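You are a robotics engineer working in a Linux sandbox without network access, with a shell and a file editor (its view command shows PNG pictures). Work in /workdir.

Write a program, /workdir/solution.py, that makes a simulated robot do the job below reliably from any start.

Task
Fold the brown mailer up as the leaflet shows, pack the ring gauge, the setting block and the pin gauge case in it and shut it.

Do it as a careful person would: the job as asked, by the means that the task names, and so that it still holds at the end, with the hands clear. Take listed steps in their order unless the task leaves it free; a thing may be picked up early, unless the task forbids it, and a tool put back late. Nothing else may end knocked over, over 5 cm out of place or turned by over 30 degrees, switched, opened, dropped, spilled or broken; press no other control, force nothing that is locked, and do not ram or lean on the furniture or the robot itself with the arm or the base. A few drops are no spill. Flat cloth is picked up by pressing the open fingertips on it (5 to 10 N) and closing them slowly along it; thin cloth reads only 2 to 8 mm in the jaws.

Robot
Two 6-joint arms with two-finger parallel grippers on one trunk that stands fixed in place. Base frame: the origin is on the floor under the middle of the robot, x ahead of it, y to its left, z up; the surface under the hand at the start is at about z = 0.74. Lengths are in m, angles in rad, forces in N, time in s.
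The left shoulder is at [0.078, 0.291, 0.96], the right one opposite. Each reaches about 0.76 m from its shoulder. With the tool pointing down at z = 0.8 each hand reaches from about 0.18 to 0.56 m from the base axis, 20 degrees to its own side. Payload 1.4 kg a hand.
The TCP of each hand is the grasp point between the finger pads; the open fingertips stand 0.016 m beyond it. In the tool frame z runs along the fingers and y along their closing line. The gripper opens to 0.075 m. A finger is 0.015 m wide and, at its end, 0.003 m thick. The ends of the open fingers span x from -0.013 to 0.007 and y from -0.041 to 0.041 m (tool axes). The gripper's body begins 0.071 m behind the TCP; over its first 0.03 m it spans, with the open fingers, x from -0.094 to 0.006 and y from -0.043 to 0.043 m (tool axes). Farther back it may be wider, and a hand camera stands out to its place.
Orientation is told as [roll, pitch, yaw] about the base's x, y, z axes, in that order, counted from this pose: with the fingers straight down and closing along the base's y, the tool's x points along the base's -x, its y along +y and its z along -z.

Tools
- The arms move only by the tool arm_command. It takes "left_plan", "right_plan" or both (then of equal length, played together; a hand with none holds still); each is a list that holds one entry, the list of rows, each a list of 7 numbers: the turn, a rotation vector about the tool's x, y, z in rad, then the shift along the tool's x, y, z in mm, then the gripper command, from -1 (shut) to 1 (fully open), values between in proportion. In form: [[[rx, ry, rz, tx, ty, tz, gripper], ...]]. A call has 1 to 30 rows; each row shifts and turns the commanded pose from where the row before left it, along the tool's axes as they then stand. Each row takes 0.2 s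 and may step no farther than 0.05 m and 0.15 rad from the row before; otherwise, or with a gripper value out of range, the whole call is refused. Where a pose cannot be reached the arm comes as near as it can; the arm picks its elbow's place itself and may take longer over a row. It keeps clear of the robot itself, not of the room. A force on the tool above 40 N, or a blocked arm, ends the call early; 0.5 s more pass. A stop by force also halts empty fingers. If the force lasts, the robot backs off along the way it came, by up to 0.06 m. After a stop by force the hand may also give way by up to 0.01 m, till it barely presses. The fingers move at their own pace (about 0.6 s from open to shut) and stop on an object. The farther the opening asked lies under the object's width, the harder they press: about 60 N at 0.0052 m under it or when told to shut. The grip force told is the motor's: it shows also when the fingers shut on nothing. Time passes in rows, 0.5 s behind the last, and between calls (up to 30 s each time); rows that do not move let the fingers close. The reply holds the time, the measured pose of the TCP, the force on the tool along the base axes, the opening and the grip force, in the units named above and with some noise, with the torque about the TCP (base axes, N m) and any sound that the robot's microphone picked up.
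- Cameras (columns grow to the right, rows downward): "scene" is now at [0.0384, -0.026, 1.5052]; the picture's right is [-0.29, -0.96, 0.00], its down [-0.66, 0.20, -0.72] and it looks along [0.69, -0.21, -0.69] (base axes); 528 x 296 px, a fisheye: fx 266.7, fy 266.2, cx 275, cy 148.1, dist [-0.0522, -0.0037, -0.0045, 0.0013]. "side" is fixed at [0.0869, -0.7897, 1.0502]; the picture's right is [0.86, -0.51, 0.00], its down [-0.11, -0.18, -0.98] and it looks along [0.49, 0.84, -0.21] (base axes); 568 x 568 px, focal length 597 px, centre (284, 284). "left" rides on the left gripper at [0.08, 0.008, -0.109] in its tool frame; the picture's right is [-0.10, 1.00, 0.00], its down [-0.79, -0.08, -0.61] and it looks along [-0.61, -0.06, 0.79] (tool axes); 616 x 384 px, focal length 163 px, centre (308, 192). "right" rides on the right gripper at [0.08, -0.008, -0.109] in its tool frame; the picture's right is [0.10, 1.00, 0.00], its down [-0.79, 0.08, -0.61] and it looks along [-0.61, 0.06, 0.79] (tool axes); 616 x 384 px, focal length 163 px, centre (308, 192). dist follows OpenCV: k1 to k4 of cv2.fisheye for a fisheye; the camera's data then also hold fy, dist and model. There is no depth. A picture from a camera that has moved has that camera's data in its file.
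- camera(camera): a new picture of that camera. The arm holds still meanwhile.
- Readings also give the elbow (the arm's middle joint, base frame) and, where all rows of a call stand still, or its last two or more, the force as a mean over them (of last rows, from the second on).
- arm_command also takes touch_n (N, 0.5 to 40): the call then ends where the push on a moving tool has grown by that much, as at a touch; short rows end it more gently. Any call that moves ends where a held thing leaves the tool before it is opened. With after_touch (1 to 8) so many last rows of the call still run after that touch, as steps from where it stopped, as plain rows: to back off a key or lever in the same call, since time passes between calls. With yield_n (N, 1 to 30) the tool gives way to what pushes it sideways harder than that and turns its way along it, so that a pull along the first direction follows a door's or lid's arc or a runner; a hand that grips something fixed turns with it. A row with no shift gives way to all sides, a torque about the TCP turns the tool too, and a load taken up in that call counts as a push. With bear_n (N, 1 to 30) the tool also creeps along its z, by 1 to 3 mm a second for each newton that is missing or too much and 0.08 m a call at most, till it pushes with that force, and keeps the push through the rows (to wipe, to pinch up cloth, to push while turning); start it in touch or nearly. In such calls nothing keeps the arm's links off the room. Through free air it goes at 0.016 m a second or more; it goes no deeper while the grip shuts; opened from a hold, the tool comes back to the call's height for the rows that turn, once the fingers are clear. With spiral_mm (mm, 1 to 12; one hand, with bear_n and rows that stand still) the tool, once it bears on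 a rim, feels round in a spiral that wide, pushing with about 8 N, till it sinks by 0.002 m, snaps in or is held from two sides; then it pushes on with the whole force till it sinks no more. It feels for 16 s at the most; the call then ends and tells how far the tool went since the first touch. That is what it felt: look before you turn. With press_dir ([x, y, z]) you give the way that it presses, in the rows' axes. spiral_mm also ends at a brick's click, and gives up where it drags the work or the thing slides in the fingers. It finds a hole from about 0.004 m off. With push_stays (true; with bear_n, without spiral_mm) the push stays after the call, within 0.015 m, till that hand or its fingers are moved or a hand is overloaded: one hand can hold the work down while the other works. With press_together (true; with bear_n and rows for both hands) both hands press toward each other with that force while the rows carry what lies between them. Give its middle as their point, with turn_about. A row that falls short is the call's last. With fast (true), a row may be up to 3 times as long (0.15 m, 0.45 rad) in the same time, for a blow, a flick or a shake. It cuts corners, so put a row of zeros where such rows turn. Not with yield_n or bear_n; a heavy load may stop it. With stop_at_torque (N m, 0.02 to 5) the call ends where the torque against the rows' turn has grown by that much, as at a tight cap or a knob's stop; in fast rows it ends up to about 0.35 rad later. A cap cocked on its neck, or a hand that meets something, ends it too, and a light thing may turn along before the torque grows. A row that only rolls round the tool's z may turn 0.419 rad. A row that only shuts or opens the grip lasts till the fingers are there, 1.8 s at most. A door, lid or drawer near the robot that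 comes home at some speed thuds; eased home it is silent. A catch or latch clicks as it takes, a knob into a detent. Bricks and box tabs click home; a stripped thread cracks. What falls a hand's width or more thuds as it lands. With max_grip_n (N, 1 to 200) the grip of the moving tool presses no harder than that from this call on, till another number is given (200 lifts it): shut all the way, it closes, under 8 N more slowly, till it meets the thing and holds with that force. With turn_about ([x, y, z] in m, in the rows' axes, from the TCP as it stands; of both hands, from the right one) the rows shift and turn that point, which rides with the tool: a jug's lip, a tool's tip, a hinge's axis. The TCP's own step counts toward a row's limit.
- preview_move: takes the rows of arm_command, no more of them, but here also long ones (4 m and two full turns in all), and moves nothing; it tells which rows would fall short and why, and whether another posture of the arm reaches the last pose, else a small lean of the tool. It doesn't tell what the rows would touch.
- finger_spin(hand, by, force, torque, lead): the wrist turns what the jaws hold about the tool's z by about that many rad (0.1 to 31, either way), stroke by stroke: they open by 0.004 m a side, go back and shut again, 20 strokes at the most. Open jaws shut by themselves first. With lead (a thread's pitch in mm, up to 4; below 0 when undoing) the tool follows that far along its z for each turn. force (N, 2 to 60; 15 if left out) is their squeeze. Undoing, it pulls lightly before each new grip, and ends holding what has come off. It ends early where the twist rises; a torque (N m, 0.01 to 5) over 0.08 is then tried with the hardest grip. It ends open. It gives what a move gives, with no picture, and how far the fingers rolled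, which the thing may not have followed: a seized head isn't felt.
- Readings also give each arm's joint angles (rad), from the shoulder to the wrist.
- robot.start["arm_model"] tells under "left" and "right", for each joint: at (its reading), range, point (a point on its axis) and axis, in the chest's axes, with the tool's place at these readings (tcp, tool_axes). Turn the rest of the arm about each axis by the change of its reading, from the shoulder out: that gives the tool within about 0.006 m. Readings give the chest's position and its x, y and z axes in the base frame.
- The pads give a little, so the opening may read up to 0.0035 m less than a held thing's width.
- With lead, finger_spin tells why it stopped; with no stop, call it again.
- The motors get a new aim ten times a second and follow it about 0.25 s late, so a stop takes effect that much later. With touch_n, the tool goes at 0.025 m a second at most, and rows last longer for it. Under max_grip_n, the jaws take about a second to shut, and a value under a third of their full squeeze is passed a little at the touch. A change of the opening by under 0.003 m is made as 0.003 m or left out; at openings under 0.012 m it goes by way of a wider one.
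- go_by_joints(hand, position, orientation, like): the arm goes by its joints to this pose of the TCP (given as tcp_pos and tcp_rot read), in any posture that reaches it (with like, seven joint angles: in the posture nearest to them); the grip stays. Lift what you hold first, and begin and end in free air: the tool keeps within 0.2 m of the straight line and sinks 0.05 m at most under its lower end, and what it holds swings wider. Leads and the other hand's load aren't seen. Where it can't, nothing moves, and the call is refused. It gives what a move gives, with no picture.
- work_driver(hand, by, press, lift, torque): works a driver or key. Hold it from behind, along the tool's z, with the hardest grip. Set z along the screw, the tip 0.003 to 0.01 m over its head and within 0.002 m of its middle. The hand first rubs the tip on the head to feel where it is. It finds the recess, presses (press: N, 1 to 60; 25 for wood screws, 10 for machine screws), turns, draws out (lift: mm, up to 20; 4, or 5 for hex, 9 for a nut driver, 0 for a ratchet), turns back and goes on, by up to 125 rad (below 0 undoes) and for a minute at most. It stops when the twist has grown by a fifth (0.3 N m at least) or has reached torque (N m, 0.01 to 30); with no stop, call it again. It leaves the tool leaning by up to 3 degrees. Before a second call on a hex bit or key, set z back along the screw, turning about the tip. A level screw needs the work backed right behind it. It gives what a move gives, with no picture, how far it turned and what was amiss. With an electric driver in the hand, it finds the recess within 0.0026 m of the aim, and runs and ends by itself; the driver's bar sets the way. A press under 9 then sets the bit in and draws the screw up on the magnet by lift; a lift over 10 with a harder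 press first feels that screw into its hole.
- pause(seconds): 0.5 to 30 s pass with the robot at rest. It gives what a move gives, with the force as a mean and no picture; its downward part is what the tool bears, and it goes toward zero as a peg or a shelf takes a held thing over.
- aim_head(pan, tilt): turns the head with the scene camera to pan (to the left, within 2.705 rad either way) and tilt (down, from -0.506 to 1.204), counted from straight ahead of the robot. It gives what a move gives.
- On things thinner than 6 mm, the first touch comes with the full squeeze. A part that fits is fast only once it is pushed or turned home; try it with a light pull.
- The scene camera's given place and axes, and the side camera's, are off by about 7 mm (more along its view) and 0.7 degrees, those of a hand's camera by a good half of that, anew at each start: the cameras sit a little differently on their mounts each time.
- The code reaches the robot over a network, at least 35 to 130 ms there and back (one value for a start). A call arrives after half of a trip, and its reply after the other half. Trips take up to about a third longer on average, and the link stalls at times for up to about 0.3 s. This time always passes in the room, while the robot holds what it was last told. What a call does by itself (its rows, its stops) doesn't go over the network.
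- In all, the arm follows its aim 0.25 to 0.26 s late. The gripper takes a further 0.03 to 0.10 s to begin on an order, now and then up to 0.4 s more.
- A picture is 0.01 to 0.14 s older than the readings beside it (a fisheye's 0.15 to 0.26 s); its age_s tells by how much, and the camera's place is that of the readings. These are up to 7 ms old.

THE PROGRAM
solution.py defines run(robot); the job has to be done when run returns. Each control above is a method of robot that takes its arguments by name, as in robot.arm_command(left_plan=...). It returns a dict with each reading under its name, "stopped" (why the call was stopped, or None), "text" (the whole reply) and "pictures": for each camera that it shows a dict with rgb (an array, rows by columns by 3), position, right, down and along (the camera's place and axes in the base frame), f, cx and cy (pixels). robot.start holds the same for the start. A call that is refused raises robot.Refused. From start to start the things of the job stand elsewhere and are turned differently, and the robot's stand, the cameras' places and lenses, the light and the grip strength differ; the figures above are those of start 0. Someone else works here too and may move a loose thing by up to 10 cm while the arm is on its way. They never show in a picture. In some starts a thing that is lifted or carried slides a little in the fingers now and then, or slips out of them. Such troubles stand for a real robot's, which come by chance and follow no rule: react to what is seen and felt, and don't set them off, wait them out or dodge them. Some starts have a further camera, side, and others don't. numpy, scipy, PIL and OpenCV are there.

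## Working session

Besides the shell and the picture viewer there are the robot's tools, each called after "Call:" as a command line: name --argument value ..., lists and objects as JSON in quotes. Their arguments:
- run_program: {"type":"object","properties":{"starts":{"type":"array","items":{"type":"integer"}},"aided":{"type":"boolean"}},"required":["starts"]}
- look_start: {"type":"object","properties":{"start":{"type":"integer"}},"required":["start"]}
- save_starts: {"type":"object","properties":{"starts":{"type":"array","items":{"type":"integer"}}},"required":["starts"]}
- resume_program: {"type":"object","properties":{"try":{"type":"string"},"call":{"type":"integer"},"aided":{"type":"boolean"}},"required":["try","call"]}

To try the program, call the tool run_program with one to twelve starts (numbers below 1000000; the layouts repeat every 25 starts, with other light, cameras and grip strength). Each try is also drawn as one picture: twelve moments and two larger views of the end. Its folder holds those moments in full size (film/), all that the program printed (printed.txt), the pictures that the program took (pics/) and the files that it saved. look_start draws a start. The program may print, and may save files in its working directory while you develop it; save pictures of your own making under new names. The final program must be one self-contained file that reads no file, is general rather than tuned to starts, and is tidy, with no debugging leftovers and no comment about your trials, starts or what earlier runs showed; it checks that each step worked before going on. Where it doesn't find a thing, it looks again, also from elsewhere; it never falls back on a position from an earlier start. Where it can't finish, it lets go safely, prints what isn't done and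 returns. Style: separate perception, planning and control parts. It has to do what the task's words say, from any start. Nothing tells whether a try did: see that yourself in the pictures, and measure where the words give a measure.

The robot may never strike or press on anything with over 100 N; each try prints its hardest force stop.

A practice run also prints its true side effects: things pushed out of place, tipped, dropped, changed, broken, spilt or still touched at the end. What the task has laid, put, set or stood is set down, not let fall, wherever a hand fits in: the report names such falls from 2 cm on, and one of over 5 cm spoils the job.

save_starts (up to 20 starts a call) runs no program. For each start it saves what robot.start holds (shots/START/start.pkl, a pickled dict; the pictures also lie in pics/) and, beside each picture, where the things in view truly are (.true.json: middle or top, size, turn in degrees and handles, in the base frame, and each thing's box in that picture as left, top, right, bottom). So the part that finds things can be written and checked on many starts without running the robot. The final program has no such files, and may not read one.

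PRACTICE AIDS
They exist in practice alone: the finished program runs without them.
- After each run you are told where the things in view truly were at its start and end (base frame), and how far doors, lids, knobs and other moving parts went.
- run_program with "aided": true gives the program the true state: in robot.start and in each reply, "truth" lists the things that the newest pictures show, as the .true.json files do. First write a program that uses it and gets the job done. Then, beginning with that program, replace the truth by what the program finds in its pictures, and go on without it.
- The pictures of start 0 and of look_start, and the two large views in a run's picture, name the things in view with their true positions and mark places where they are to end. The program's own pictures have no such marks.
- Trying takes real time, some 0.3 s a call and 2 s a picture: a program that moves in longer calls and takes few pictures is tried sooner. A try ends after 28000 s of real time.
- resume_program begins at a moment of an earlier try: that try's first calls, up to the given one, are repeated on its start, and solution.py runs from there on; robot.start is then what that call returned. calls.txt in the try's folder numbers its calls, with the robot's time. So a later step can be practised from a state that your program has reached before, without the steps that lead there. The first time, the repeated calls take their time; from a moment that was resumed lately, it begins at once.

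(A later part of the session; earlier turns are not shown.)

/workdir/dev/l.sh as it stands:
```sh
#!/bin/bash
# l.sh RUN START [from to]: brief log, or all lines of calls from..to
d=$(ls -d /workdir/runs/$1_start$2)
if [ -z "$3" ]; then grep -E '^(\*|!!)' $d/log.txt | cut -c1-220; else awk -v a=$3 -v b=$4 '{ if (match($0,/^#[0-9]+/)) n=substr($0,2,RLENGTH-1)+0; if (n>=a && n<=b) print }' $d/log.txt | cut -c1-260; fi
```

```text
truly, at the end (base frame, m): brown mailer middle [0.402, 0.001, 0.741], turned -89.0 degrees; ring gauge middle [0.403, 0.049, 0.751], turned 11.0 degrees; brown mailer inside top [0.406, 0.001, 0.743], turned -89.0 degrees; setting block middle [0.404, 0.0, 0.751], turned -179.0 degrees; pin gauge case middle [0.398, -0.049, 0.751], turned 3.0 degrees; brown mailer left wall top middle [0.401, 0.102, 0.814], turned to 91.9 degrees (shut 90.0, open 0.0); brown mailer right wall top middle [0.403, -0.099, 0.814], turned to 91.3 degrees (shut 90.0, open 0.0); brown mailer left outer wall middle [0.401, 0.105, 0.778], turned to 89.6 degrees (shut 90.0, open 0.0); brown mailer left front ear middle [0.367, 0.101, 0.777], turned to 89.6 degrees (shut 90.0, open 0.0); brown mailer left inner wall middle [0.401, 0.098, 0.778], turned to 87.6 degrees (shut 90.0, open 0.0); brown mailer left lid wing middle [0.403, 0.094, 0.785], turned to 89.2 degrees (shut 90.0, open 0.0); brown mailer right outer wall middle [0.403, -0.102, 0.778], turned to 89.6 degrees (shut 90.0, open 0.0); brown mailer left back ear middle [0.434, 0.102, 0.776], turned to 89.6 degrees (shut 90.0, open 0.0); brown mailer right front ear middle [0.369, -0.099, 0.777], turned to 89.6 degrees (shut 90.0, open 0.0); brown mailer right inner wall middle [0.403, -0.095, 0.778], turned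 to 88.2 degrees (shut 90.0, open 0.0); brown mailer right back ear middle [0.437, -0.098, 0.776], turned to 89.6 degrees (shut 90.0, open 0.0)
truly, parts that move: brown mailer right back ear turns from 90 (shut) to 0 (open) degrees: 0 at the start, -27 to 172 on the way, 89.6 at the end; brown mailer left back ear turns from 90 (shut) to 0 (open) degrees: 0 at the start, -27 to 172 on the way, 89.6 at the end; brown mailer right outer wall turns from 90 (shut) to 0 (open) degrees: -0 at the start, -4.6 to 90.3 on the way, 89.6 at the end; brown mailer left wall top turns from 90 (shut) to 0 (open) degrees: 0 at the start, -0.7 to 94.7 on the way, 91.9 at the end; brown mailer right wall top turns from 90 (shut) to 0 (open) degrees: 0 at the start, -0.7 to 99.8 on the way, 91.3 at the end; brown mailer left inner wall turns from 90 (shut) to 0 (open) degrees: 0 at the start, 0 to 111.4 on the way, 87.6 at the end; brown mailer left outer wall turns from 90 (shut) to 0 (open) degrees: 0 at the start, -0.1 to 90.3 on the way, 89.6 at the end; brown mailer right inner wall turns from 90 (shut) to 0 (open) degrees: 0 at the start, 0 to 108.3 on the way, 88.2 at the end
DONE

start 67: the program ran to its end; ended at 1044 s after 517 calls; force stops 0; side effects: none; picture: runs/123_start67/film.png
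truly, at the start (base frame, m): brown mailer middle [0.283, -0.013, 0.741], turned -114.0 degrees; ring gauge middle [0.468, 0.212, 0.748], turned 99.0 degrees; brown mailer inside top [0.286, -0.015, 0.743], turned -114.0 degrees; setting block middle [0.477, 0.145, 0.748], turned 6.0 degrees; pin gauge case middle [0.487, -0.472, 0.748], turned 177.0 degrees; brown mailer right lid wing middle [0.411, -0.202, 0.741], turned to 0.0 degrees (shut 90.0, open 0.0); brown mailer right back ear middle [0.318, -0.169, 0.741], turned to 0.0 degrees (shut 90.0, open 0.0); brown mailer lid middle [0.46, -0.093, 0.741], turned to -0.0 degrees (shut 90.0, open 0.0); brown mailer right outer wall middle [0.225, -0.141, 0.741], turned to -0.0 degrees (shut 90.0, open 0.0); brown mailer right wall top middle [0.209, -0.177, 0.741], turned to 0.0 degrees (shut 90.0, open 0.0); brown mailer back wall middle [0.372, -0.054, 0.741], turned to -0.0 degrees (shut 90.0, open 0.0); brown mailer right inner wall middle [0.193, -0.213, 0.741], turned to 0.0 degrees (shut 90.0, open 0.0); brown mailer tuck flap middle [0.545, -0.131, 0.741], turned to -0.0 degrees (shut 90.0, open 0.0); brown mailer right front ear middle [0.142, -0.09, 0.741], turned to -0.0 degrees (shut 90.0, open 0.0); brown mailer left lid wing middle [0.509, 0.016, 0.741], turned to 0.0 degrees (shut 90.0, open 0.0); brown mailer left back ear middle [0.423, 0.063, 0.741], turned to 0.0 degrees (shut 90.0, open 0.0)
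truly, at the end (base frame, m): brown mailer middle [0.375, -0.003, 0.741], turned -89.0 degrees; ring gauge middle [0.378, 0.045, 0.751], turned 113.0 degrees; brown mailer inside top [0.379, -0.003, 0.743], turned -89.0 degrees; setting block middle [0.378, -0.006, 0.751], turned 1.0 degrees; pin gauge case middle [0.37, -0.053, 0.751], turned -178.0 degrees; brown mailer right wall top middle [0.377, -0.103, 0.814], turned to 91.6 degrees (shut 90.0, open 0.0); brown mailer left wall top middle [0.373, 0.097, 0.814], turned to 90.5 degrees (shut 90.0, open 0.0); brown mailer right outer wall middle [0.377, -0.106, 0.778], turned to 89.6 degrees (shut 90.0, open 0.0); brown mailer left outer wall middle [0.373, 0.101, 0.778], turned to 89.6 degrees (shut 90.0, open 0.0); brown mailer right inner wall middle [0.377, -0.099, 0.778], turned to 87.8 degrees (shut 90.0, open 0.0); brown mailer right back ear middle [0.41, -0.102, 0.776], turned to 89.6 degrees (shut 90.0, open 0.0); brown mailer right front ear middle [0.343, -0.104, 0.777], turned to 89.6 degrees (shut 90.0, open 0.0); brown mailer right lid wing middle [0.378, -0.094, 0.785], turned to 92.0 degrees (shut 90.0, open 0.0); brown mailer left inner wall middle [0.373, 0.094, 0.778], turned to 88.9 degrees (shut 90.0, open 0.0); brown mailer left lid wing middle [0.375, 0.09, 0.785], turned to 89.2 degrees (shut 90.0, open 0.0); brown mailer left back ear middle [0.406, 0.098, 0.776], turned to 89.6 degrees (shut 90.0, open 0.0)
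truly, parts that move: brown mailer right lid wing turns from 90 (shut) to 0 (open) degrees: 0 at the start, -0.6 to 172 on the way, 92 at the end; brown mailer right back ear turns from 90 (shut) to 0 (open) degrees: 0 at the start, -27.8 to 172 on the way, 89.6 at the end; brown mailer lid turns from 90 (shut) to 0 (open) degrees: -0 at the start, -47.4 to 91.5 on the way, 91.5 at the end; brown mailer right outer wall turns from 90 (shut) to 0 (open) degrees: -0 at the start, -3.2 to 90.3 on the way, 89.6 at the end; brown mailer right wall top turns from 90 (shut) to 0 (open) degrees: 0 at the start, -0.8 to 99.7 on the way, 91.6 at the end; brown mailer back wall turns from 90 (shut) to 0 (open) degrees: -0 at the start, -0 to 147.8 on the way, 90.7 at the end; brown mailer right inner wall turns from 90 (shut) to 0 (open) degrees: 0 at the start, 0 to 108.9 on the way, 87.8 at the end; brown mailer tuck flap turns from 90 (shut) to 0 (open) degrees: -0 at the start, -0 to 125 on the way, 88.1 at the end
DONE

start 73: the program ran to its end; ended at 1074 s after 506 calls; force stops 0; side effects: none; picture: runs/123_start73/film.png
truly, at the start (base frame, m): brown mailer middle [0.363, -0.086, 0.741], turned -64.0 degrees; ring gauge middle [0.329, 0.267, 0.748], turned -50.0 degrees; brown mailer inside top [0.367, -0.084, 0.743], turned -64.0 degrees; setting block middle [0.493, 0.252, 0.748], turned -77.0 degrees; pin gauge case middle [0.323, -0.384, 0.748], turned -92.0 degrees; brown mailer right outer wall middle [0.425, -0.211, 0.741], turned to -0.0 degrees (shut 90.0, open 0.0); brown mailer right front ear middle [0.332, -0.243, 0.741], turned to -0.0 degrees (shut 90.0, open 0.0); brown mailer front wall middle [0.275, -0.128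, 0.741], turned to 0.0 degrees (shut 90.0, open 0.0); brown mailer right wall top middle [0.442, -0.247, 0.741], turned to 0.0 degrees (shut 90.0, open 0.0); brown mailer right back ear middle [0.506, -0.158, 0.741], turned to 0.0 degrees (shut 90.0, open 0.0); brown mailer right inner wall middle [0.459, -0.282, 0.741], turned to 0.0 degrees (shut 90.0, open 0.0); brown mailer back wall middle [0.451, -0.042, 0.741], turned to -0.0 degrees (shut 90.0, open 0.0); brown mailer left inner wall middle [0.267, 0.111, 0.741], turned to 0.0 degrees (shut 90.0, open 0.0); brown mailer left wall top middle [0.284, 0.076, 0.741], turned to 0.0 degrees (shut 90.0, open 0.0); brown mailer left outer wall middle [0.302, 0.04, 0.741], turned to 0.0 degrees (shut 90.0, open 0.0); brown mailer left front ear middle [0.22, -0.013, 0.741], turned to -0.0 degrees (shut 90.0, open 0.0)
truly, at the end (base frame, m): brown mailer middle [0.387, 0.007, 0.741], turned -85.0 degrees; ring gauge middle [0.384, 0.054, 0.751], turned -32.0 degrees; brown mailer inside top [0.391, 0.007, 0.743], turned -85.0 degrees; setting block middle [0.387, 0.004, 0.751], turned 5.0 degrees; pin gauge case middle [0.387, -0.044, 0.751], turned 6.0 degrees; brown mailer right wall top middle [0.396, -0.093, 0.815], turned to 89.5 degrees (shut 90.0, open 0.0); brown mailer left wall top middle [0.379, 0.107, 0.814], turned to 92.0 degrees (shut 90.0, open 0.0); brown mailer right outer wall middle [0.396, -0.096, 0.778], turned to 89.6 degrees (shut 90.0, open 0.0); brown mailer right inner wall middle [0.395, -0.089, 0.779], turned to 90.0 degrees (shut 90.0, open 0.0); brown mailer right front ear middle [0.361, -0.096, 0.777], turned to 89.6 degrees (shut 90.0, open 0.0); brown mailer right back ear middle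 [0.429, -0.09, 0.776], turned to 89.6 degrees (shut 90.0, open 0.0); brown mailer right lid wing middle [0.396, -0.082, 0.785], turned to 95.3 degrees (shut 90.0, open 0.0); brown mailer left outer wall middle [0.379, 0.11, 0.778], turned to 89.6 degrees (shut 90.0, open 0.0); brown mailer left inner wall middle [0.379, 0.103, 0.778], turned to 87.4 degrees (shut 90.0, open 0.0); brown mailer left lid wing middle [0.381, 0.099, 0.785], turned to 89.2 degrees (shut 90.0, open 0.0); brown mailer left back ear middle [0.412, 0.109, 0.776], turned to 89.6 degrees (shut 90.0, open 0.0)
truly, parts that move: brown mailer right outer wall turns from 90 (shut) to 0 (open) degrees: -0 at the start, -3.3 to 90.4 on the way, 89.6 at the end; brown mailer right front ear turns from 90 (shut) to 0 (open) degrees: -0 at the start, -15.9 to 172 on the way, 89.6 at the end; brown mailer front wall turns from 90 (shut) to 0 (open) degrees: 0 at the start, 0 to 143.5 on the way, 89.4 at the end; brown mailer right wall top turns from 90 (shut) to 0 (open) degrees: 0 at the start, -1 to 92.3 on the way, 89.5 at the end; brown mailer right back ear turns from 90 (shut) to 0 (open) degrees: 0 at the start, -27.8 to 172 on the way, 89.6 at the end; brown mailer right inner wall turns from 90 (shut) to 0 (open) degrees: 0 at the start, 0 to 124.8 on the way, 90 at the end; brown mailer back wall turns from 90 (shut) to 0 (open) degrees: -0 at the start, -0 to 147.6 on the way, 90.7 at the end; brown mailer left inner wall turns from 90 (shut) to 0 (open) degrees: 0 at the start, -0.3 to 110.6 on the way, 87.4 at the end
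DONE

start 74: the program ran to its end; ended at 1097 s after 541 calls; force stops 0; side effects: none; picture: runs/123_start74/film.png
truly, at the start (base frame, m): brown mailer middle [0.438, -0.043, 0.741], turned -122.0 degrees; ring gauge middle [0.644, 0.222, 0.748], turned 23.0 degrees; brown mailer inside top [0.442, -0.046, 0.743], turned -122.0 degrees; setting block middle [0.509, 0.366, 0.748], turned -125.0 degrees; pin gauge case middle [0.51, -0.505, 0.748], turned 159.0 degrees; brown mailer right wall top middle [0.343, -0.196, 0.741], turned to 0.0 degrees (shut 90.0, open 0.0); brown mailer right inner wall middle [0.322, -0.229, 0.741], turned to 0.0 degrees (shut 90.0, open 0.0); brown mailer right outer wall middle [0.364, -0.162, 0.741], turned to -0.0 degrees (shut 90.0, open 0.0); brown mailer right front ear middle [0.289, -0.1, 0.741], turned to -0.0 degrees (shut 90.0, open 0.0); brown mailer right back ear middle [0.452, -0.203, 0.741], turned to 0.0 degrees (shut 90.0, open 0.0); brown mailer front wall middle [0.355, 0.008, 0.741], turned to 0.0 degrees (shut 90.0, open 0.0); brown mailer back wall middle [0.521, -0.096, 0.741], turned to -0.0 degrees (shut 90.0, open 0.0); brown mailer right lid wing middle [0.54, -0.248, 0.741], turned to 0.0 degrees (shut 90.0, open 0.0); brown mailer lid middle [0.603, -0.147, 0.741], turned to -0.0 degrees (shut 90.0, open 0.0); brown mailer left outer wall middle [0.512, 0.075, 0.741], turned to 0.0 degrees (shut 90.0, open 0.0); brown mailer left front ear middle [0.424, 0.116, 0.741], turned to -0.0 degrees (shut 90.0, open 0.0)
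truly, at the end (base frame, m): brown mailer middle [0.409, -0.005, 0.741], turned -85.0 degrees; ring gauge middle [0.396, 0.038, 0.751], turned 47.0 degrees; brown mailer inside top [0.413, -0.005, 0.743], turned -85.0 degrees; setting block middle [0.404, -0.011, 0.751], turned -175.0 degrees; pin gauge case middle [0.402, -0.058, 0.751], turned -176.0 degrees; brown mailer right wall top middle [0.417, -0.105, 0.815], turned to 81.7 degrees (shut 90.0, open 0.0); brown mailer left wall top middle [0.4, 0.094, 0.814], turned to 92.2 degrees (shut 90.0, open 0.0); brown mailer right outer wall middle [0.418, -0.109, 0.778], turned to 89.7 degrees (shut 90.0, open 0.0); brown mailer left outer wall middle [0.4, 0.098, 0.778], turned to 89.6 degrees (shut 90.0, open 0.0); brown mailer right inner wall middle [0.417, -0.101, 0.78], turned to 97.7 degrees (shut 90.0, open 0.0); brown mailer right front ear middle [0.383, -0.108, 0.777], turned to 89.6 degrees (shut 90.0, open 0.0); brown mailer right lid wing middle [0.418, -0.097, 0.785], turned to 89.2 degrees (shut 90.0, open 0.0); brown mailer left inner wall middle [0.4, 0.091, 0.778], turned to 87.2 degrees (shut 90.0, open 0.0); brown mailer left front ear middle [0.366, 0.091, 0.777], turned to 89.6 degrees (shut 90.0, open 0.0); brown mailer left back ear middle [0.433, 0.097, 0.776], turned to 89.6 degrees (shut 90.0, open 0.0); brown mailer right back ear middle [0.45, -0.102, 0.776], turned to 89.6 degrees (shut 90.0, open 0.0)
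truly, parts that move: brown mailer right wall top turns from 90 (shut) to 0 (open) degrees: 0 at the start, -0.9 to 83.3 on the way, 81.7 at the end; brown mailer right inner wall turns from 90 (shut) to 0 (open) degrees: 0 at the start, 0 to 123.3 on the way, 97.7 at the end; brown mailer right outer wall turns from 90 (shut) to 0 (open) degrees: -0 at the start, -4.9 to 90.4 on the way, 89.7 at the end; brown mailer right front ear turns from 90 (shut) to 0 (open) degrees: -0 at the start, -16 to 172 on the way, 89.6 at the end; brown mailer right back ear turns from 90 (shut) to 0 (open) degrees: 0 at the start, -26 to 172 on the way, 89.6 at the end; brown mailer front wall turns from 90 (shut) to 0 (open) degrees: 0 at the start, 0 to 143.6 on the way, 89.4 at the end; brown mailer back wall turns from 90 (shut) to 0 (open) degrees: -0 at the start, -0 to 146.9 on the way, 90.7 at the end; brown mailer right lid wing turns from 90 (shut) to 0 (open) degrees: 0 at the start, -5.2 to 143.7 on the way, 89.2 at the end
DONE

start 30: the program ran to its end; ended at 1142 s after 558 calls; force stops 0; side effects: none; picture: runs/123_start30/film.png
truly, at the start (base frame, m): brown mailer middle [0.328, -0.159, 0.741], turned -73.0 degrees; ring gauge middle [0.256, 0.138, 0.748], turned -80.0 degrees; brown mailer inside top [0.331, -0.158, 0.743], turned -73.0 degrees; setting block middle [0.552, 0.188, 0.748], turned -123.0 degrees; pin gauge case middle [0.271, -0.491, 0.748], turned 21.0 degrees; brown mailer right outer wall middle [0.367, -0.293, 0.741], turned to 0.0 degrees (shut 90.0, open 0.0); brown mailer right front ear middle [0.271, -0.309, 0.741], turned to -0.0 degrees (shut 90.0, open 0.0); brown mailer front wall middle [0.234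, -0.187, 0.741], turned to 0.0 degrees (shut 90.0, open 0.0); brown mailer left inner wall middle [0.265, 0.051, 0.741], turned to 0.0 degrees (shut 90.0, open 0.0); brown mailer left wall top middle [0.276, 0.014, 0.741], turned to 0.0 degrees (shut 90.0, open 0.0); brown mailer right wall top middle [0.379, -0.331, 0.741], turned to 0.0 degrees (shut 90.0, open 0.0); brown mailer left outer wall middle [0.288, -0.025, 0.741], turned to -0.0 degrees (shut 90.0, open 0.0); brown mailer right back ear middle [0.457, -0.254, 0.741], turned to 0.0 degrees (shut 90.0, open 0.0); brown mailer back wall middle [0.422, -0.131, 0.741], turned to 0.0 degrees (shut 90.0, open 0.0); brown mailer right inner wall middle [0.39, -0.369, 0.741], turned to 0.0 degrees (shut 90.0, open 0.0); brown mailer left front ear middle [0.199, -0.064, 0.741], turned to -0.0 degrees (shut 90.0, open 0.0)
truly, at the end (base frame, m): brown mailer middle [0.381, -0.076, 0.741], turned -89.0 degrees; ring gauge middle [0.374, -0.026, 0.751], turned -75.0 degrees; brown mailer inside top [0.385, -0.076, 0.743], turned -89.0 degrees; setting block middle [0.376, -0.079, 0.751], turned -178.0 degrees; pin gauge case middle [0.378, -0.129, 0.751], turned 2.0 degrees; brown mailer right wall top middle [0.382, -0.176, 0.814], turned to 92.1 degrees (shut 90.0, open 0.0); brown mailer left wall top middle [0.38, 0.024, 0.814], turned to 91.8 degrees (shut 90.0, open 0.0); brown mailer right outer wall middle [0.382, -0.18, 0.778], turned to 89.6 degrees (shut 90.0, open 0.0); brown mailer left outer wall middle [0.38, 0.027, 0.778], turned to 89.6 degrees (shut 90.0, open 0.0); brown mailer right front ear middle [0.348, -0.177, 0.777], turned to 89.6 degrees (shut 90.0, open 0.0); brown mailer right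 inner wall middle [0.382, -0.173, 0.778], turned to 87.3 degrees (shut 90.0, open 0.0); brown mailer left inner wall middle [0.38, 0.02, 0.778], turned to 87.6 degrees (shut 90.0, open 0.0); brown mailer left lid wing middle [0.381, 0.016, 0.785], turned to 89.2 degrees (shut 90.0, open 0.0); brown mailer right lid wing middle [0.384, -0.167, 0.785], turned to 92.4 degrees (shut 90.0, open 0.0); brown mailer left back ear middle [0.413, 0.024, 0.776], turned to 89.6 degrees (shut 90.0, open 0.0); brown mailer right back ear middle [0.415, -0.176, 0.776], turned to 89.6 degrees (shut 90.0, open 0.0)
truly, parts that move: brown mailer right outer wall turns from 90 (shut) to 0 (open) degrees: 0 at the start, -2.9 to 90.3 on the way, 89.6 at the end; brown mailer right front ear turns from 90 (shut) to 0 (open) degrees: -0 at the start, -16.5 to 172 on the way, 89.6 at the end; brown mailer front wall turns from 90 (shut) to 0 (open) degrees: 0 at the start, 0 to 143.8 on the way, 89.3 at the end; brown mailer left inner wall turns from 90 (shut) to 0 (open) degrees: 0 at the start, 0 to 124.5 on the way, 87.6 at the end; brown mailer left wall top turns from 90 (shut) to 0 (open) degrees: 0 at the start, -0.8 to 94.2 on the way, 91.8 at the end; brown mailer right wall top turns from 90 (shut) to 0 (open) degrees: 0 at the start, -0.9 to 99.8 on the way, 92.1 at the end; brown mailer left outer wall turns from 90 (shut) to 0 (open) degrees: -0 at the start, -1.1 to 90.5 on the way, 89.6 at the end; brown mailer right back ear turns from 90 (shut) to 0 (open) degrees: 0 at the start, -26.8 to 172 on the way, 89.6 at the end
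DONE

start 32: the program ran to its end; ended at 995 s after 462 calls; force stops 0; side effects: none; picture: runs/123_start32/film.png
truly, at the start (base frame, m): brown mailer middle [0.375, -0.025, 0.741], turned -79.0 degrees; ring gauge middle [0.448, 0.342, 0.748], turned -44.0 degrees; brown mailer inside top [0.379, -0.024, 0.743], turned -79.0 degrees; setting block middle [0.659, 0.227, 0.748], turned 126.0 degrees; pin gauge case middle [0.626, -0.335, 0.748], turned -178.0 degrees; brown mailer left wall top middle [0.34, 0.152, 0.741], turned to 0.0 degrees (shut 90.0, open 0.0); brown mailer left outer wall middle [0.348, 0.113, 0.741], turned to 0.0 degrees (shut 90.0, open 0.0); brown mailer left inner wall middle [0.333, 0.19, 0.741], turned to 0.0 degrees (shut 90.0, open 0.0); brown mailer right front ear middle [0.304, -0.168, 0.741], turned to -0.0 degrees (shut 90.0, open 0.0); brown mailer front wall middle [0.279, -0.043, 0.741], turned to 0.0 degrees (shut 90.0, open 0.0); brown mailer left front ear middle [0.256, 0.082, 0.741], turned to -0.0 degrees (shut 90.0, open 0.0); brown mailer right outer wall middle [0.402, -0.162, 0.741], turned to -0.0 degrees (shut 90.0, open 0.0); brown mailer right wall top middle [0.409, -0.201, 0.741], turned to 0.0 degrees (shut 90.0, open 0.0); brown mailer left back ear middle [0.445, 0.119, 0.741], turned to 0.0 degrees (shut 90.0, open 0.0); brown mailer right inner wall middle [0.417, -0.24, 0.741], turned to 0.0 degrees (shut 90.0, open 0.0); brown mailer right back ear middle [0.494, -0.131, 0.741], turned to 0.0 degrees (shut 90.0, open 0.0)
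truly, at the end (base frame, m): brown mailer middle [0.398, 0.0, 0.741], turned -89.0 degrees; ring gauge middle [0.394, 0.047, 0.751], turned -41.0 degrees; brown mailer inside top [0.402, 0.0, 0.743], turned -89.0 degrees; setting block middle [0.39, -0.002, 0.751], turned -177.0 degrees; brown mailer left wall top middle [0.396, 0.101, 0.814], turned to 91.8 degrees (shut 90.0, open 0.0); brown mailer right wall top middle [0.4, -0.1, 0.815], turned to 89.8 degrees (shut 90.0, open 0.0); brown mailer left outer wall middle [0.396, 0.104, 0.778], turned to 89.6 degrees (shut 90.0, open 0.0); brown mailer right outer wall middle [0.4, -0.103, 0.778], turned to 89.6 degrees (shut 90.0, open 0.0); brown mailer left inner wall middle [0.396, 0.097, 0.778], turned to 87.7 degrees (shut 90.0, open 0.0); brown mailer left lid wing middle [0.397, 0.093, 0.785], turned to 89.2 degrees (shut 90.0, open 0.0); brown mailer left front ear middle [0.361, 0.1, 0.777], turned to 89.6 degrees (shut 90.0, open 0.0); brown mailer left back ear middle [0.429, 0.101, 0.776], turned to 89.6 degrees (shut 90.0, open 0.0); brown mailer right front ear middle [0.366, -0.1, 0.777], turned to 89.6 degrees (shut 90.0, open 0.0); brown mailer right inner wall middle [0.4, -0.096, 0.779], turned to 89.7 degrees (shut 90.0, open 0.0); brown mailer right lid wing middle [0.401, -0.091, 0.785], turned to 90.8 degrees (shut 90.0, open 0.0); brown mailer right back ear middle [0.433, -0.099, 0.776], turned to 89.6 degrees (shut 90.0, open 0.0)
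truly, parts that move: brown mailer left wall top turns from 90 (shut) to 0 (open) degrees: 0 at the start, -0.8 to 93.8 on the way, 91.8 at the end; brown mailer left outer wall turns from 90 (shut) to 0 (open) degrees: 0 at the start, -0.4 to 90.5 on the way, 89.6 at the end; brown mailer left inner wall turns from 90 (shut) to 0 (open) degrees: 0 at the start, 0 to 123.4 on the way, 87.7 at the end; brown mailer right front ear turns from 90 (shut) to 0 (open) degrees: -0 at the start, -20.4 to 172 on the way, 89.6 at the end; brown mailer front wall turns from 90 (shut) to 0 (open) degrees: 0 at the start, 0 to 145.3 on the way, 89.4 at the end; brown mailer left front ear turns from 90 (shut) to 0 (open) degrees: -0 at the start, -20.4 to 172 on the way, 89.6 at the end; brown mailer right outer wall turns from 90 (shut) to 0 (open) degrees: -0 at the start, -4.2 to 90.4 on the way, 89.6 at the end; brown mailer right wall top turns from 90 (shut) to 0 (open) degrees: 0 at the start, -0.9 to 92.8 on the way, 89.8 at the end
DONE

start 62: the program ran to its end; ended at 981 s after 475 calls; force stops 0; side effects: none; picture: runs/123_start62/film.png
truly, at the start (base frame, m): brown mailer middle [0.433, 0.038, 0.741], turned -91.0 degrees; ring gauge middle [0.609, 0.238, 0.748], turned 157.0 degrees; brown mailer inside top [0.437, 0.038, 0.743], turned -91.0 degrees; setting block middle [0.328, 0.373, 0.748], turned 63.0 degrees; pin gauge case middle [0.402, -0.363, 0.748], turned -133.0 degrees; brown mailer left front ear middle [0.339, 0.168, 0.741], turned to -0.0 degrees (shut 90.0, open 0.0); brown mailer right front ear middle [0.333, -0.087, 0.741], turned to -0.0 degrees (shut 90.0, open 0.0); brown mailer front wall middle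 [0.335, 0.04, 0.741], turned to 0.0 degrees (shut 90.0, open 0.0); brown mailer left wall top middle [0.437, 0.218, 0.741], turned to 0.0 degrees (shut 90.0, open 0.0); brown mailer left inner wall middle [0.437, 0.257, 0.741], turned to 0.0 degrees (shut 90.0, open 0.0); brown mailer left outer wall middle [0.436, 0.178, 0.741], turned to 0.0 degrees (shut 90.0, open 0.0); brown mailer right outer wall middle [0.43, -0.102, 0.741], turned to -0.0 degrees (shut 90.0, open 0.0); brown mailer right wall top middle [0.429, -0.142, 0.741], turned to 0.0 degrees (shut 90.0, open 0.0); brown mailer right inner wall middle [0.428, -0.181, 0.741], turned to 0.0 degrees (shut 90.0, open 0.0); brown mailer left back ear middle [0.532, 0.164, 0.741], turned to 0.0 degrees (shut 90.0, open 0.0); brown mailer right back ear middle [0.526, -0.091, 0.741], turned to 0.0 degrees (shut 90.0, open 0.0)
truly, at the end (base frame, m): brown mailer middle [0.387, 0.005, 0.741], turned -90.0 degrees; ring gauge middle [0.379, 0.053, 0.751], turned 162.0 degrees; brown mailer inside top [0.391, 0.005, 0.743], turned -90.0 degrees; setting block middle [0.383, 0.006, 0.751], turned -1.0 degrees; pin gauge case middle [0.384, -0.041, 0.751], turned 180.0 degrees; brown mailer left wall top middle [0.388, 0.105, 0.814], turned to 92.5 degrees (shut 90.0, open 0.0); brown mailer right wall top middle [0.387, -0.095, 0.815], turned to 89.7 degrees (shut 90.0, open 0.0); brown mailer left outer wall middle [0.388, 0.108, 0.778], turned to 89.6 degrees (shut 90.0, open 0.0); brown mailer left lid wing middle [0.389, 0.097, 0.785], turned to 89.3 degrees (shut 90.0, open 0.0); brown mailer left inner wall middle [0.388, 0.101, 0.778], turned to 86.9 degrees (shut 90.0, open 0.0); brown mailer right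 outer wall middle [0.387, -0.099, 0.778], turned to 89.6 degrees (shut 90.0, open 0.0); brown mailer left front ear middle [0.354, 0.105, 0.777], turned to 89.6 degrees (shut 90.0, open 0.0); brown mailer left back ear middle [0.421, 0.105, 0.776], turned to 89.6 degrees (shut 90.0, open 0.0); brown mailer right front ear middle [0.353, -0.095, 0.777], turned to 89.6 degrees (shut 90.0, open 0.0); brown mailer right inner wall middle [0.387, -0.091, 0.779], turned to 89.7 degrees (shut 90.0, open 0.0); brown mailer right lid wing middle [0.388, -0.086, 0.785], turned to 91.3 degrees (shut 90.0, open 0.0)
truly, parts that move: brown mailer left front ear turns from 90 (shut) to 0 (open) degrees: -0 at the start, -18.6 to 172 on the way, 89.6 at the end; brown mailer right front ear turns from 90 (shut) to 0 (open) degrees: -0 at the start, -18.6 to 172 on the way, 89.6 at the end; brown mailer front wall turns from 90 (shut) to 0 (open) degrees: 0 at the start, 0 to 144.6 on the way, 89.4 at the end; brown mailer left wall top turns from 90 (shut) to 0 (open) degrees: 0 at the start, -0.7 to 93.9 on the way, 92.5 at the end; brown mailer left inner wall turns from 90 (shut) to 0 (open) degrees: 0 at the start, 0 to 122.1 on the way, 86.9 at the end; brown mailer left outer wall turns from 90 (shut) to 0 (open) degrees: 0 at the start, -0.3 to 90.4 on the way, 89.6 at the end; brown mailer right outer wall turns from 90 (shut) to 0 (open) degrees: -0 at the start, -4 to 90.4 on the way, 89.6 at the end; brown mailer right wall top turns from 90 (shut) to 0 (open) degrees: 0 at the start, -1 to 92.4 on the way, 89.7 at the end
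DONE
```

```bash
cd /workdir; for d in runs/123_start*; do echo "$(basename $d) $(grep '^\* end' $d/log.txt | grep -oE ' (Lid|T|Lt|Rt|Lw|Rw|B|F)=-?[0-9]+' | tr -d '\n') | $(grep '^\* look' $d/log.txt | tail -1 | grep -oE ' (Lid|T)=[-0-9/]+' | tr -d '\n')"; done; n=$(grep "== fold the left wing" runs/123_start25/log.txt | grep -oE "at [0-9]+" | cut -c4-); dev/l.sh 123 25 $n 600 | sed -E 's/ (setting|ring|pin)=\([^)]*\)//g'
```

```text
123_start25  F=89 B=91 Lt=91 Lw=89 Rt=90 Lid=85 T=95 Rw=93 |  Lid=95/85 T=111/95
123_start26  B=91 Lt=92 Rt=90 Rw=95 Lid=92 F=89 Lw=89 T=88 |  Lid=96/92 T=110/88
123_start27  F=89 B=91 Rt=92 Rw=95 Lt=91 Lw=89 Lid=92 T=88 |  Lid=95/92 T=111/88
123_start30  F=89 B=91 Lt=92 Rt=92 Lid=92 Rw=92 Lw=89 T=88 |  Lid=100/92 T=106/88
123_start32  F=89 Lt=92 Rt=90 Lw=89 B=91 Lid=92 T=88 Rw=91 |  Lid=96/92 T=110/88
123_start43  B=91 Lt=92 Lw=89 Rt=91 Rw=96 F=89 Lid=92 T=88 |  Lid=95/92 T=112/88
123_start53  F=89 B=91 Lt=92 Rt=90 Rw=96 Lid=92 Lw=89 T=88 |  Lid=96/92 T=111/88
123_start54  F=89 B=91 Lid=92 Lt=91 Lw=89 Rt=91 T=88 Rw=96 |  Lid=101/92 T=106/88
123_start62  F=89 Lt=92 Rt=90 B=91 Lid=91 Lw=89 Rw=91 T=88 |  Lid=100/91 T=115/88
123_start67  B=91 Lid=92 T=88 Lw=89 Rt=92 Rw=92 Lt=90 F=89 |  Lid=103/92 T=74/88
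123_start73  F=89 B=91 Lt=92 Rt=90 Lw=89 Lid=92 T=88 Rw=95 |  Lid=97/92 T=109/88
123_start74  F=89 B=91 Lid=92 Rt=82 Rw=89 Lt=92 Lw=103 T=88 |  Lid=99/92 T=109/88
#498 | l13 (0 240 120) e(-3 -3 -2) F(2 0 1) w70 | r13 (0 -240 120) e(-3 0 -6) F(-4 0 -1) w70
* look #501 3s box (383 4 2) err(1 -1 0) Lid=-16/-20? T=-4/-0?
#502 | r10 (121 -130 244) e(-1 -1 -2) F(-7 0 -2) w74
#503 | r7 (121 -58 222) e(-3 0 -7) F(0 0 -1) w74
#504 | r15 (89 -58 222) e(-3 -3 -5) F(1 -1 10) w2   >> Lid=-12 T=12 box=(384 3 2)
* look #507 4s box (384 3 2) err(0 0 0) Lid=-7/-12 T=8/12
#508 | l11 (107 136 102) e(-1 -3 1) F(-1 1 0) w24   >> B=90
#509 | l3 (87 136 107) e(-1 -3 -1) F(3 2 -1) w24   >> Lw=7
#510 | l29 (69 60 112) e(-3 0 4) F(-4 4 1) w6 | r29 (89 -58 222) e(-1 -4 -6) F(2 0 7) w2   >> F=90 B=91 Li=88 Lw=172 Lid=-14 T=14 box=(382 2 3)
#511 | l5 (69 60 112) e(-2 1 0) F(-5 4 16) w6   >> Lid=-16 T=16
#512 | r6 (89 -58 222) e(2 -3 -3) F(1 -1 -1) w30   >> T=4
#513 | r11 (86 -190 224) e(-2 -2 -5) F(1 1 0) w75   >> T=3
* look #516 3s box (382 2 3) err(1 1 -1) Lid=-14/-16
* == fold the right wing in (resume at 516; 1871 s real)
#517 | r13 (107 -136 102) e(2 0 0) F(-3 0 0) w24   >> Rt=90 box=(382 1 3)
#518 | r3 (87 -136 107) e(1 1 -6) F(8 -2 -3) w24   >> Rw=11
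#519 | l29 (70 60 112) e(-1 -1 0) F(1 4 13) w6 | r29 (69 -60 112) e(-2 -7 -2) F(-6 -4 1) w6   >> Lt=91 Rw=172 box=(381 0 2)
#520 | r1 (69 -60 112) e(-2 -7 -2) F(-6 -5 2) w6   >> box=(381 1 2)
#521 | r24 (23 -159 123) e(2 -2 -3) F(4 -1 0) w50   >> Rw=95 box=(381 0 3)
#522 | r7 (0 -230 150) e(-1 0 -3) F(2 0 0) w0   >>
#523 | r5 (0 -240 120) e(-1 -1 -3) F(-3 0 0) w70
* look #526 3s box (381 0 3) err(1 0 0) Lid=-14/-16 Rw=94/95
* == fold the tuck flap (resume at 526; 1923 s real)
#527 | r15 (132 0 240) e(4 -2 0) F(2 -1 3) w10   >>
#528 | r25 (74 0 195) e(4 -3 -2) F(-3 -2 5) w56   >> T=115
* look #531 3s box (381 0 3) err(1 0 0) Lid=-10/-16 T=112/115
#532 | l5 (69 60 112) e(-2 0 4) F(0 3 1) w6   >> Lid=-15 box=(381 -1 3)
#533 | l24 (23 159 123) e(-3 -4 1) F(4 2 -1) w50   >> Lw=115
#534 | l7 (0 230 150) e(0 -3 2) F(2 0 0) w0
#535 | l13 (-17 45 151) e(0 -3 1) F(-2 4 1) w0   >> B=90
#536 | l5 (30 45 139) e(0 -4 1) F(-2 2 2) w0   >> Lid=-14
#537 | l14 (28 100 140) e(-2 17 -3) F(-1 -1 -1) w0 a(3 1 2)   >> Lw=60 Lid=-13 box=(381 0 3)
#538 | l8 (-17 72 151) e(-1 -1 0) F(2 -2 0) w0   >> Lw=84
#539 | l14 (0 240 120) e(-1 -4 0) F(-3 -1 0) w70
* look #542 3s box (381 0 3) err(1 0 0) Lw=87/84
* == shut the lid (resume at 542; 2002 s real)
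#543 | r26 (-9 0 137) e(5 0 10) F(2 1 5) w47   >> B=91 Lw=87 Ri=90 Lid=30 T=119 Rw=93
#544 | r8 (-9 0 137) e(7 1 9) F(2 0 3) w39   >> T=129 box=(379 0 3)
#545 | r21 (-28 0 96) e(4 2 8) F(-2 -1 6) w40   >> Lw=89 Lid=61 T=133
#546 | r3 (-32 0 94) e(3 3 6) F(-1 -1 3) w55   >> Lid=60 T=119 box=(378 0 3)
#547 | r14 (-50 0 70) e(-3 -4 -3) F(-5 -4 14) w75   >> F=89 Lid=92 T=88
#548 | r12 (-32 0 117) e(2 -1 0) F(0 0 -1) w75   >> Lid=85 T=95
#549 | r11 (0 -240 120) e(-1 -2 -3) F(0 0 2) w70
* look #552 2s box (378 0 3) err(1 0 0) Lid=95/85? T=111/95?
* PRINT DONE
* end 552 F=89 B=91 Lfe=90 Lbe=90 Lo=90 Lt=91 Li=88 Lw=89 Rfe=90 Ro=90 Rt=90 Rbe=90 Ri=90 Lid=85 T=95 Rw=93
```

View /workdir/runs/123_start25/film.png

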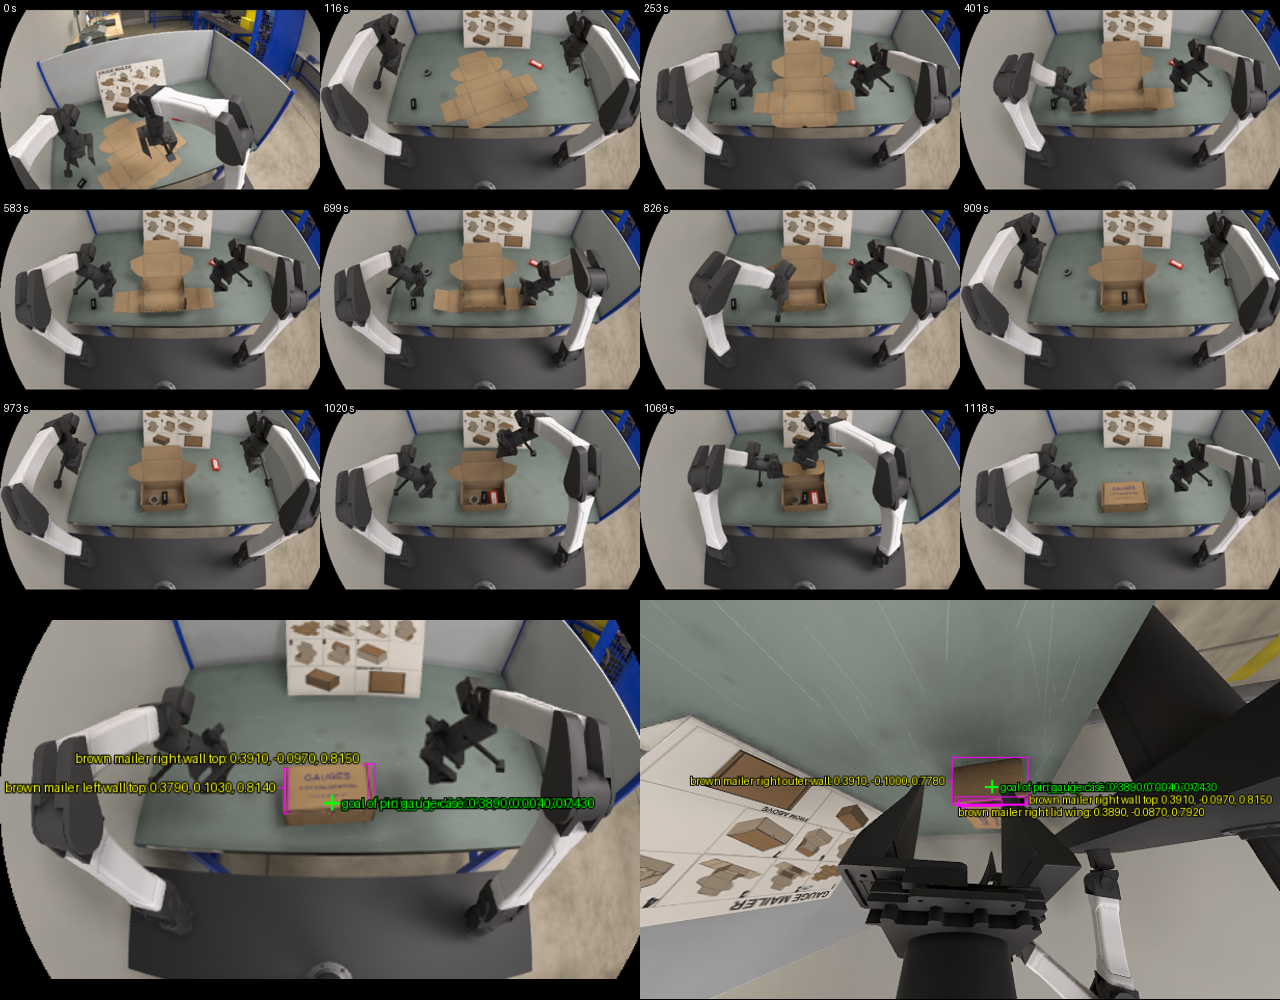

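```bash
cd /workdir; for d in runs/113_start* runs/117_start* runs/123_start*; do grep -q "== shut" $d/log.txt || continue; echo "$(basename $d) $(awk '/== fold the tuck/{k=1} k&&/\(74 0 195\)|\(-9 0 137\)|\(-28 0 96\)|\(-32 0 94\)|\(-50 0 70\)|\(-32 0 117\)/{ s=""; if (match($0,/e\([^)]*\)/)) s=substr($0,RSTART,RLENGTH); if (match($0,/ w[0-9]+/)) s=s substr($0,RSTART,RLENGTH); if (match($0,/Lid=-?[0-9]+/)) s=s " L" substr($0,RSTART+4,RLENGTH-4); if (match($0,/ T=-?[0-9]+/)) s=s " T" substr($0,RSTART+3,RLENGTH-3); printf "%s | ", s}' $d/log.txt)"; done | sed 's/_start/_/'
```

```text
113_35 e(3 -3 -4) w56 L-15 T115 | e(6 2 10) w48 L30 T114 | e(2 2 7) w41 L35 T115 | e(-4 1 -2) w39 L71 T109 | e(-2 1 -2) w55 L69 T104 | e(-4 -8 -6) w75 L92 T88 | e(2 1 2) w75 | 
113_36 e(1 1 -1) w56 T115 | e(-4 3 6) w47 L38 T109 | e(-2 3 6) w41 T115 | e(-6 2 -3) w40 L74 T108 | e(-6 0 -6) w55 T102 | e(-7 -6 -4) w74 L92 T88 | e(-3 1 -1) w75 | 
113_37 e(0 -3 -3) w56 L-15 T115 | e(1 1 9) w48 L32 T113 | e(0 1 9) w44 L33 T115 | e(-3 2 0) w39 L71 T111 | e(-3 0 -3) w55 T103 | e(-5 -8 -4) w75 L92 T88 | e(0 0 1) w75 | 
113_38 e(7 -2 -1) w56 L-16 T115 | e(3 1 9) w48 L32 | e(0 1 6) w44 L36 | e(-3 2 -2) w42 L72 T108 | e(-4 -1 -6) w55 L74 T102 | e(-6 -9 -4) w75 L92 T88 | e(-1 -1 1) w75 | 
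113_40 e(1 -2 -6) w55 L-14 T114 | e(5 3 14) w48 L29 T110 | e(2 3 11) w38 L34 T115 | e(1 1 9) w37 L36 T114 | e(-1 4 1) w41 L70 T104 | e(0 2 0) w55 L68 | e(-7 -9 -6) w75 L92 T88 | e(0 0 1) w75 | 
113_41 e(3 -3 -2) w55 L-14 T115 | e(5 2 9) w47 L32 T114 | e(-1 2 6) w39 L39 T115 | e(-4 1 0) w39 L71 T110 | e(-4 0 -1) w55 L69 T104 | e(-7 -8 -5) w75 L92 T88 | e(0 0 1) w75 | 
117_44 e(0 -2 -5) w55 L-15 T115 | e(4 1 11) w48 L29 | e(-1 1 7) w42 L35 | e(-2 4 0) w39 L70 T112 | e(-1 3 0) w55 L68 T104 | e(-9 -6 -5) w75 L92 T88 | e(0 1 0) w75 | 
117_45 e(-1 -4 -4) w56 L-16 T115 | e(1 0 11) w46 L30 | e(-1 0 10) w44 L32 | e(0 1 4) w39 L68 T113 | e(0 1 3) w55 L66 T105 | e(-8 -11 -5) w74 L92 T88 | e(1 -3 0) w74 | 
117_46 e(1 -1 0) w56 L-15 T115 | e(2 1 10) w48 L32 | e(-1 2 8) w44 L36 | e(-5 1 -3) w40 L75 T108 | e(-5 0 -4) w55 L74 T102 | e(-6 -7 -2) w75 L92 T88 | e(-2 -1 0) w75 | 
117_47 e(2 0 -3) w56 L-15 T114 | e(3 4 12) w48 L29 | e(2 4 11) w47 L30 | e(0 5 2) w40 L70 T111 | e(1 5 1) w55 L68 T104 | e(-4 -4 -5) w75 L92 T88 | e(2 1 -1) w75 | 
117_56 e(-2 -3 -4) w56 L-15 T114 | e(1 0 11) w46 L31 T113 | e(-3 1 9) w38 L38 T112 | e(-1 -1 9) w37 L37 | e(-5 1 -1) w39 L72 T108 | e(-3 0 -2) w54 L70 T104 | e(-8 -7 -5) w74 L92 T88 | e(-1 0 0) w75 | 
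117_58 e(1 -3 0) w56 T115 | e(0 1 9) w46 L33 | e(-2 0 10) w44 L35 T114 | e(-1 0 8) w41 L38 T115 | e(0 2 2) w40 L70 T111 | e(0 2 0) w55 L69 T104 | e(-5 -7 -4) w74 L92 T88 | e(-1 0 1) w74 | 
117_64 e(4 1 14) w47 L29 | e(0 1 10) w42 L34 | e(-1 4 1) w41 L70 T108 | e(1 3 1) w56 L68 T104 | e(-3 -6 -4) w75 L92 T88 | e(3 1 1) w75 | 
123_25 e(4 -3 -2) w56 T115 | e(5 0 10) w47 L30 T119 | e(7 1 9) w39 T129 | e(4 2 8) w40 L61 T133 | e(3 3 6) w55 L60 T119 | e(-3 -4 -3) w75 L92 T88 | e(2 -1 0) w75 L85 T95 | 
123_26 e(0 -2 0) w56 L-15 T115 | e(-4 2 8) w47 L36 T110 | e(-3 2 8) w41 L38 T115 | e(-2 4 4) w40 L69 T113 | e(-1 2 3) w55 L68 T104 | e(-6 -7 -3) w75 L92 T88 | e(-1 -1 2) w75 | 
123_27 e(1 -4 -3) w56 L-16 T115 | e(3 -1 9) w47 L32 | e(-2 -2 6) w40 L38 | e(-4 -1 -1) w40 L72 T105 | e(-4 -2 -3) w55 T103 | e(-7 -10 -4) w75 L92 T88 | e(1 -3 2) w75 | 
123_30 e(1 -3 -3) w56 L-16 T115 | e(3 1 10) w46 L32 | e(0 1 8) w39 L38 T116 | e(0 2 1) w40 L70 T114 | e(1 1 0) w55 L68 T104 | e(-6 -9 -4) w74 L92 T88 | e(3 -1 3) w75 | 
123_32 e(2 -6 -1) w56 L-16 T115 | e(-2 -2 7) w48 L36 T112 | e(-2 -2 7) w44 T115 | e(-1 2 3) w40 L69 T116 | e(1 1 1) w55 L68 T105 | e(-5 -8 -3) w74 L92 T88 | e(2 -1 2) w75 | 
123_43 e(1 -1 -4) w56 L-16 T114 | e(4 2 10) w46 L31 T113 | e(0 2 7) w41 L36 T115 | e(-2 4 1) w40 L70 T103 | e(-2 3 -1) w55 | e(-5 -7 -5) w75 L92 T88 | e(2 -1 -1) w75 | 
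123_53 e(2 -2 13) w48 L28 | e(-2 -2 9) w43 L34 | e(-2 0 3) w40 L69 T111 | e(-1 -1 2) w55 L67 T105 | e(-7 -11 -4) w75 L92 T88 | e(0 -2 2) w75 | 
123_54 e(4 -3 -2) w56 L-16 T114 | e(3 0 10) w46 L32 | e(0 0 8) w44 L35 | e(-1 1 5) w38 L40 | e(-4 1 -2) w40 L72 T108 | e(-4 -1 -4) w55 T103 | e(-7 -8 -4) w75 L92 T88 | e(0 0 1) w75 | 
123_62 e(7 -1 -1) w56 L-14 T115 | e(1 2 8) w48 L32 | e(3 2 9) w38 L34 T123 | e(2 2 8) w38 | e(0 1 2) w40 L68 | e(0 1 1) w56 L66 T107 | e(-5 -7 -4) w75 L92 T88 | e(2 0 1) w75 L91 | 
123_67 e(2 0 -3) w56 L-16 T115 | e(4 2 7) w46 L32 T117 | e(4 3 6) w39 L34 T125 | e(-1 3 0) w40 L68 T124 | e(-1 2 -3) w56 T106 | e(-4 -7 -5) w75 L92 T88 | e(1 1 1) w75 | 
123_73 e(3 -1 -1) w56 L-16 T115 | e(-1 3 5) w46 L37 T114 | e(-1 3 5) w45 L38 T115 | e(-3 3 -1) w41 L72 T113 | e(-2 2 -2) w55 L71 T103 | e(-3 -5 -3) w75 L92 T88 | e(1 0 0) w75 | 
123_74 e(0 1 -9) w56 L-14 T121 | e(7 5 12) w47 L30 T113 | e(-3 5 7) w34 L42 T111 | e(-2 5 8) w40 L64 T108 | e(1 5 8) w55 L61 T106 | e(-8 -6 -5) w75 L92 T88 | e(0 0 -1) w75 | 
```

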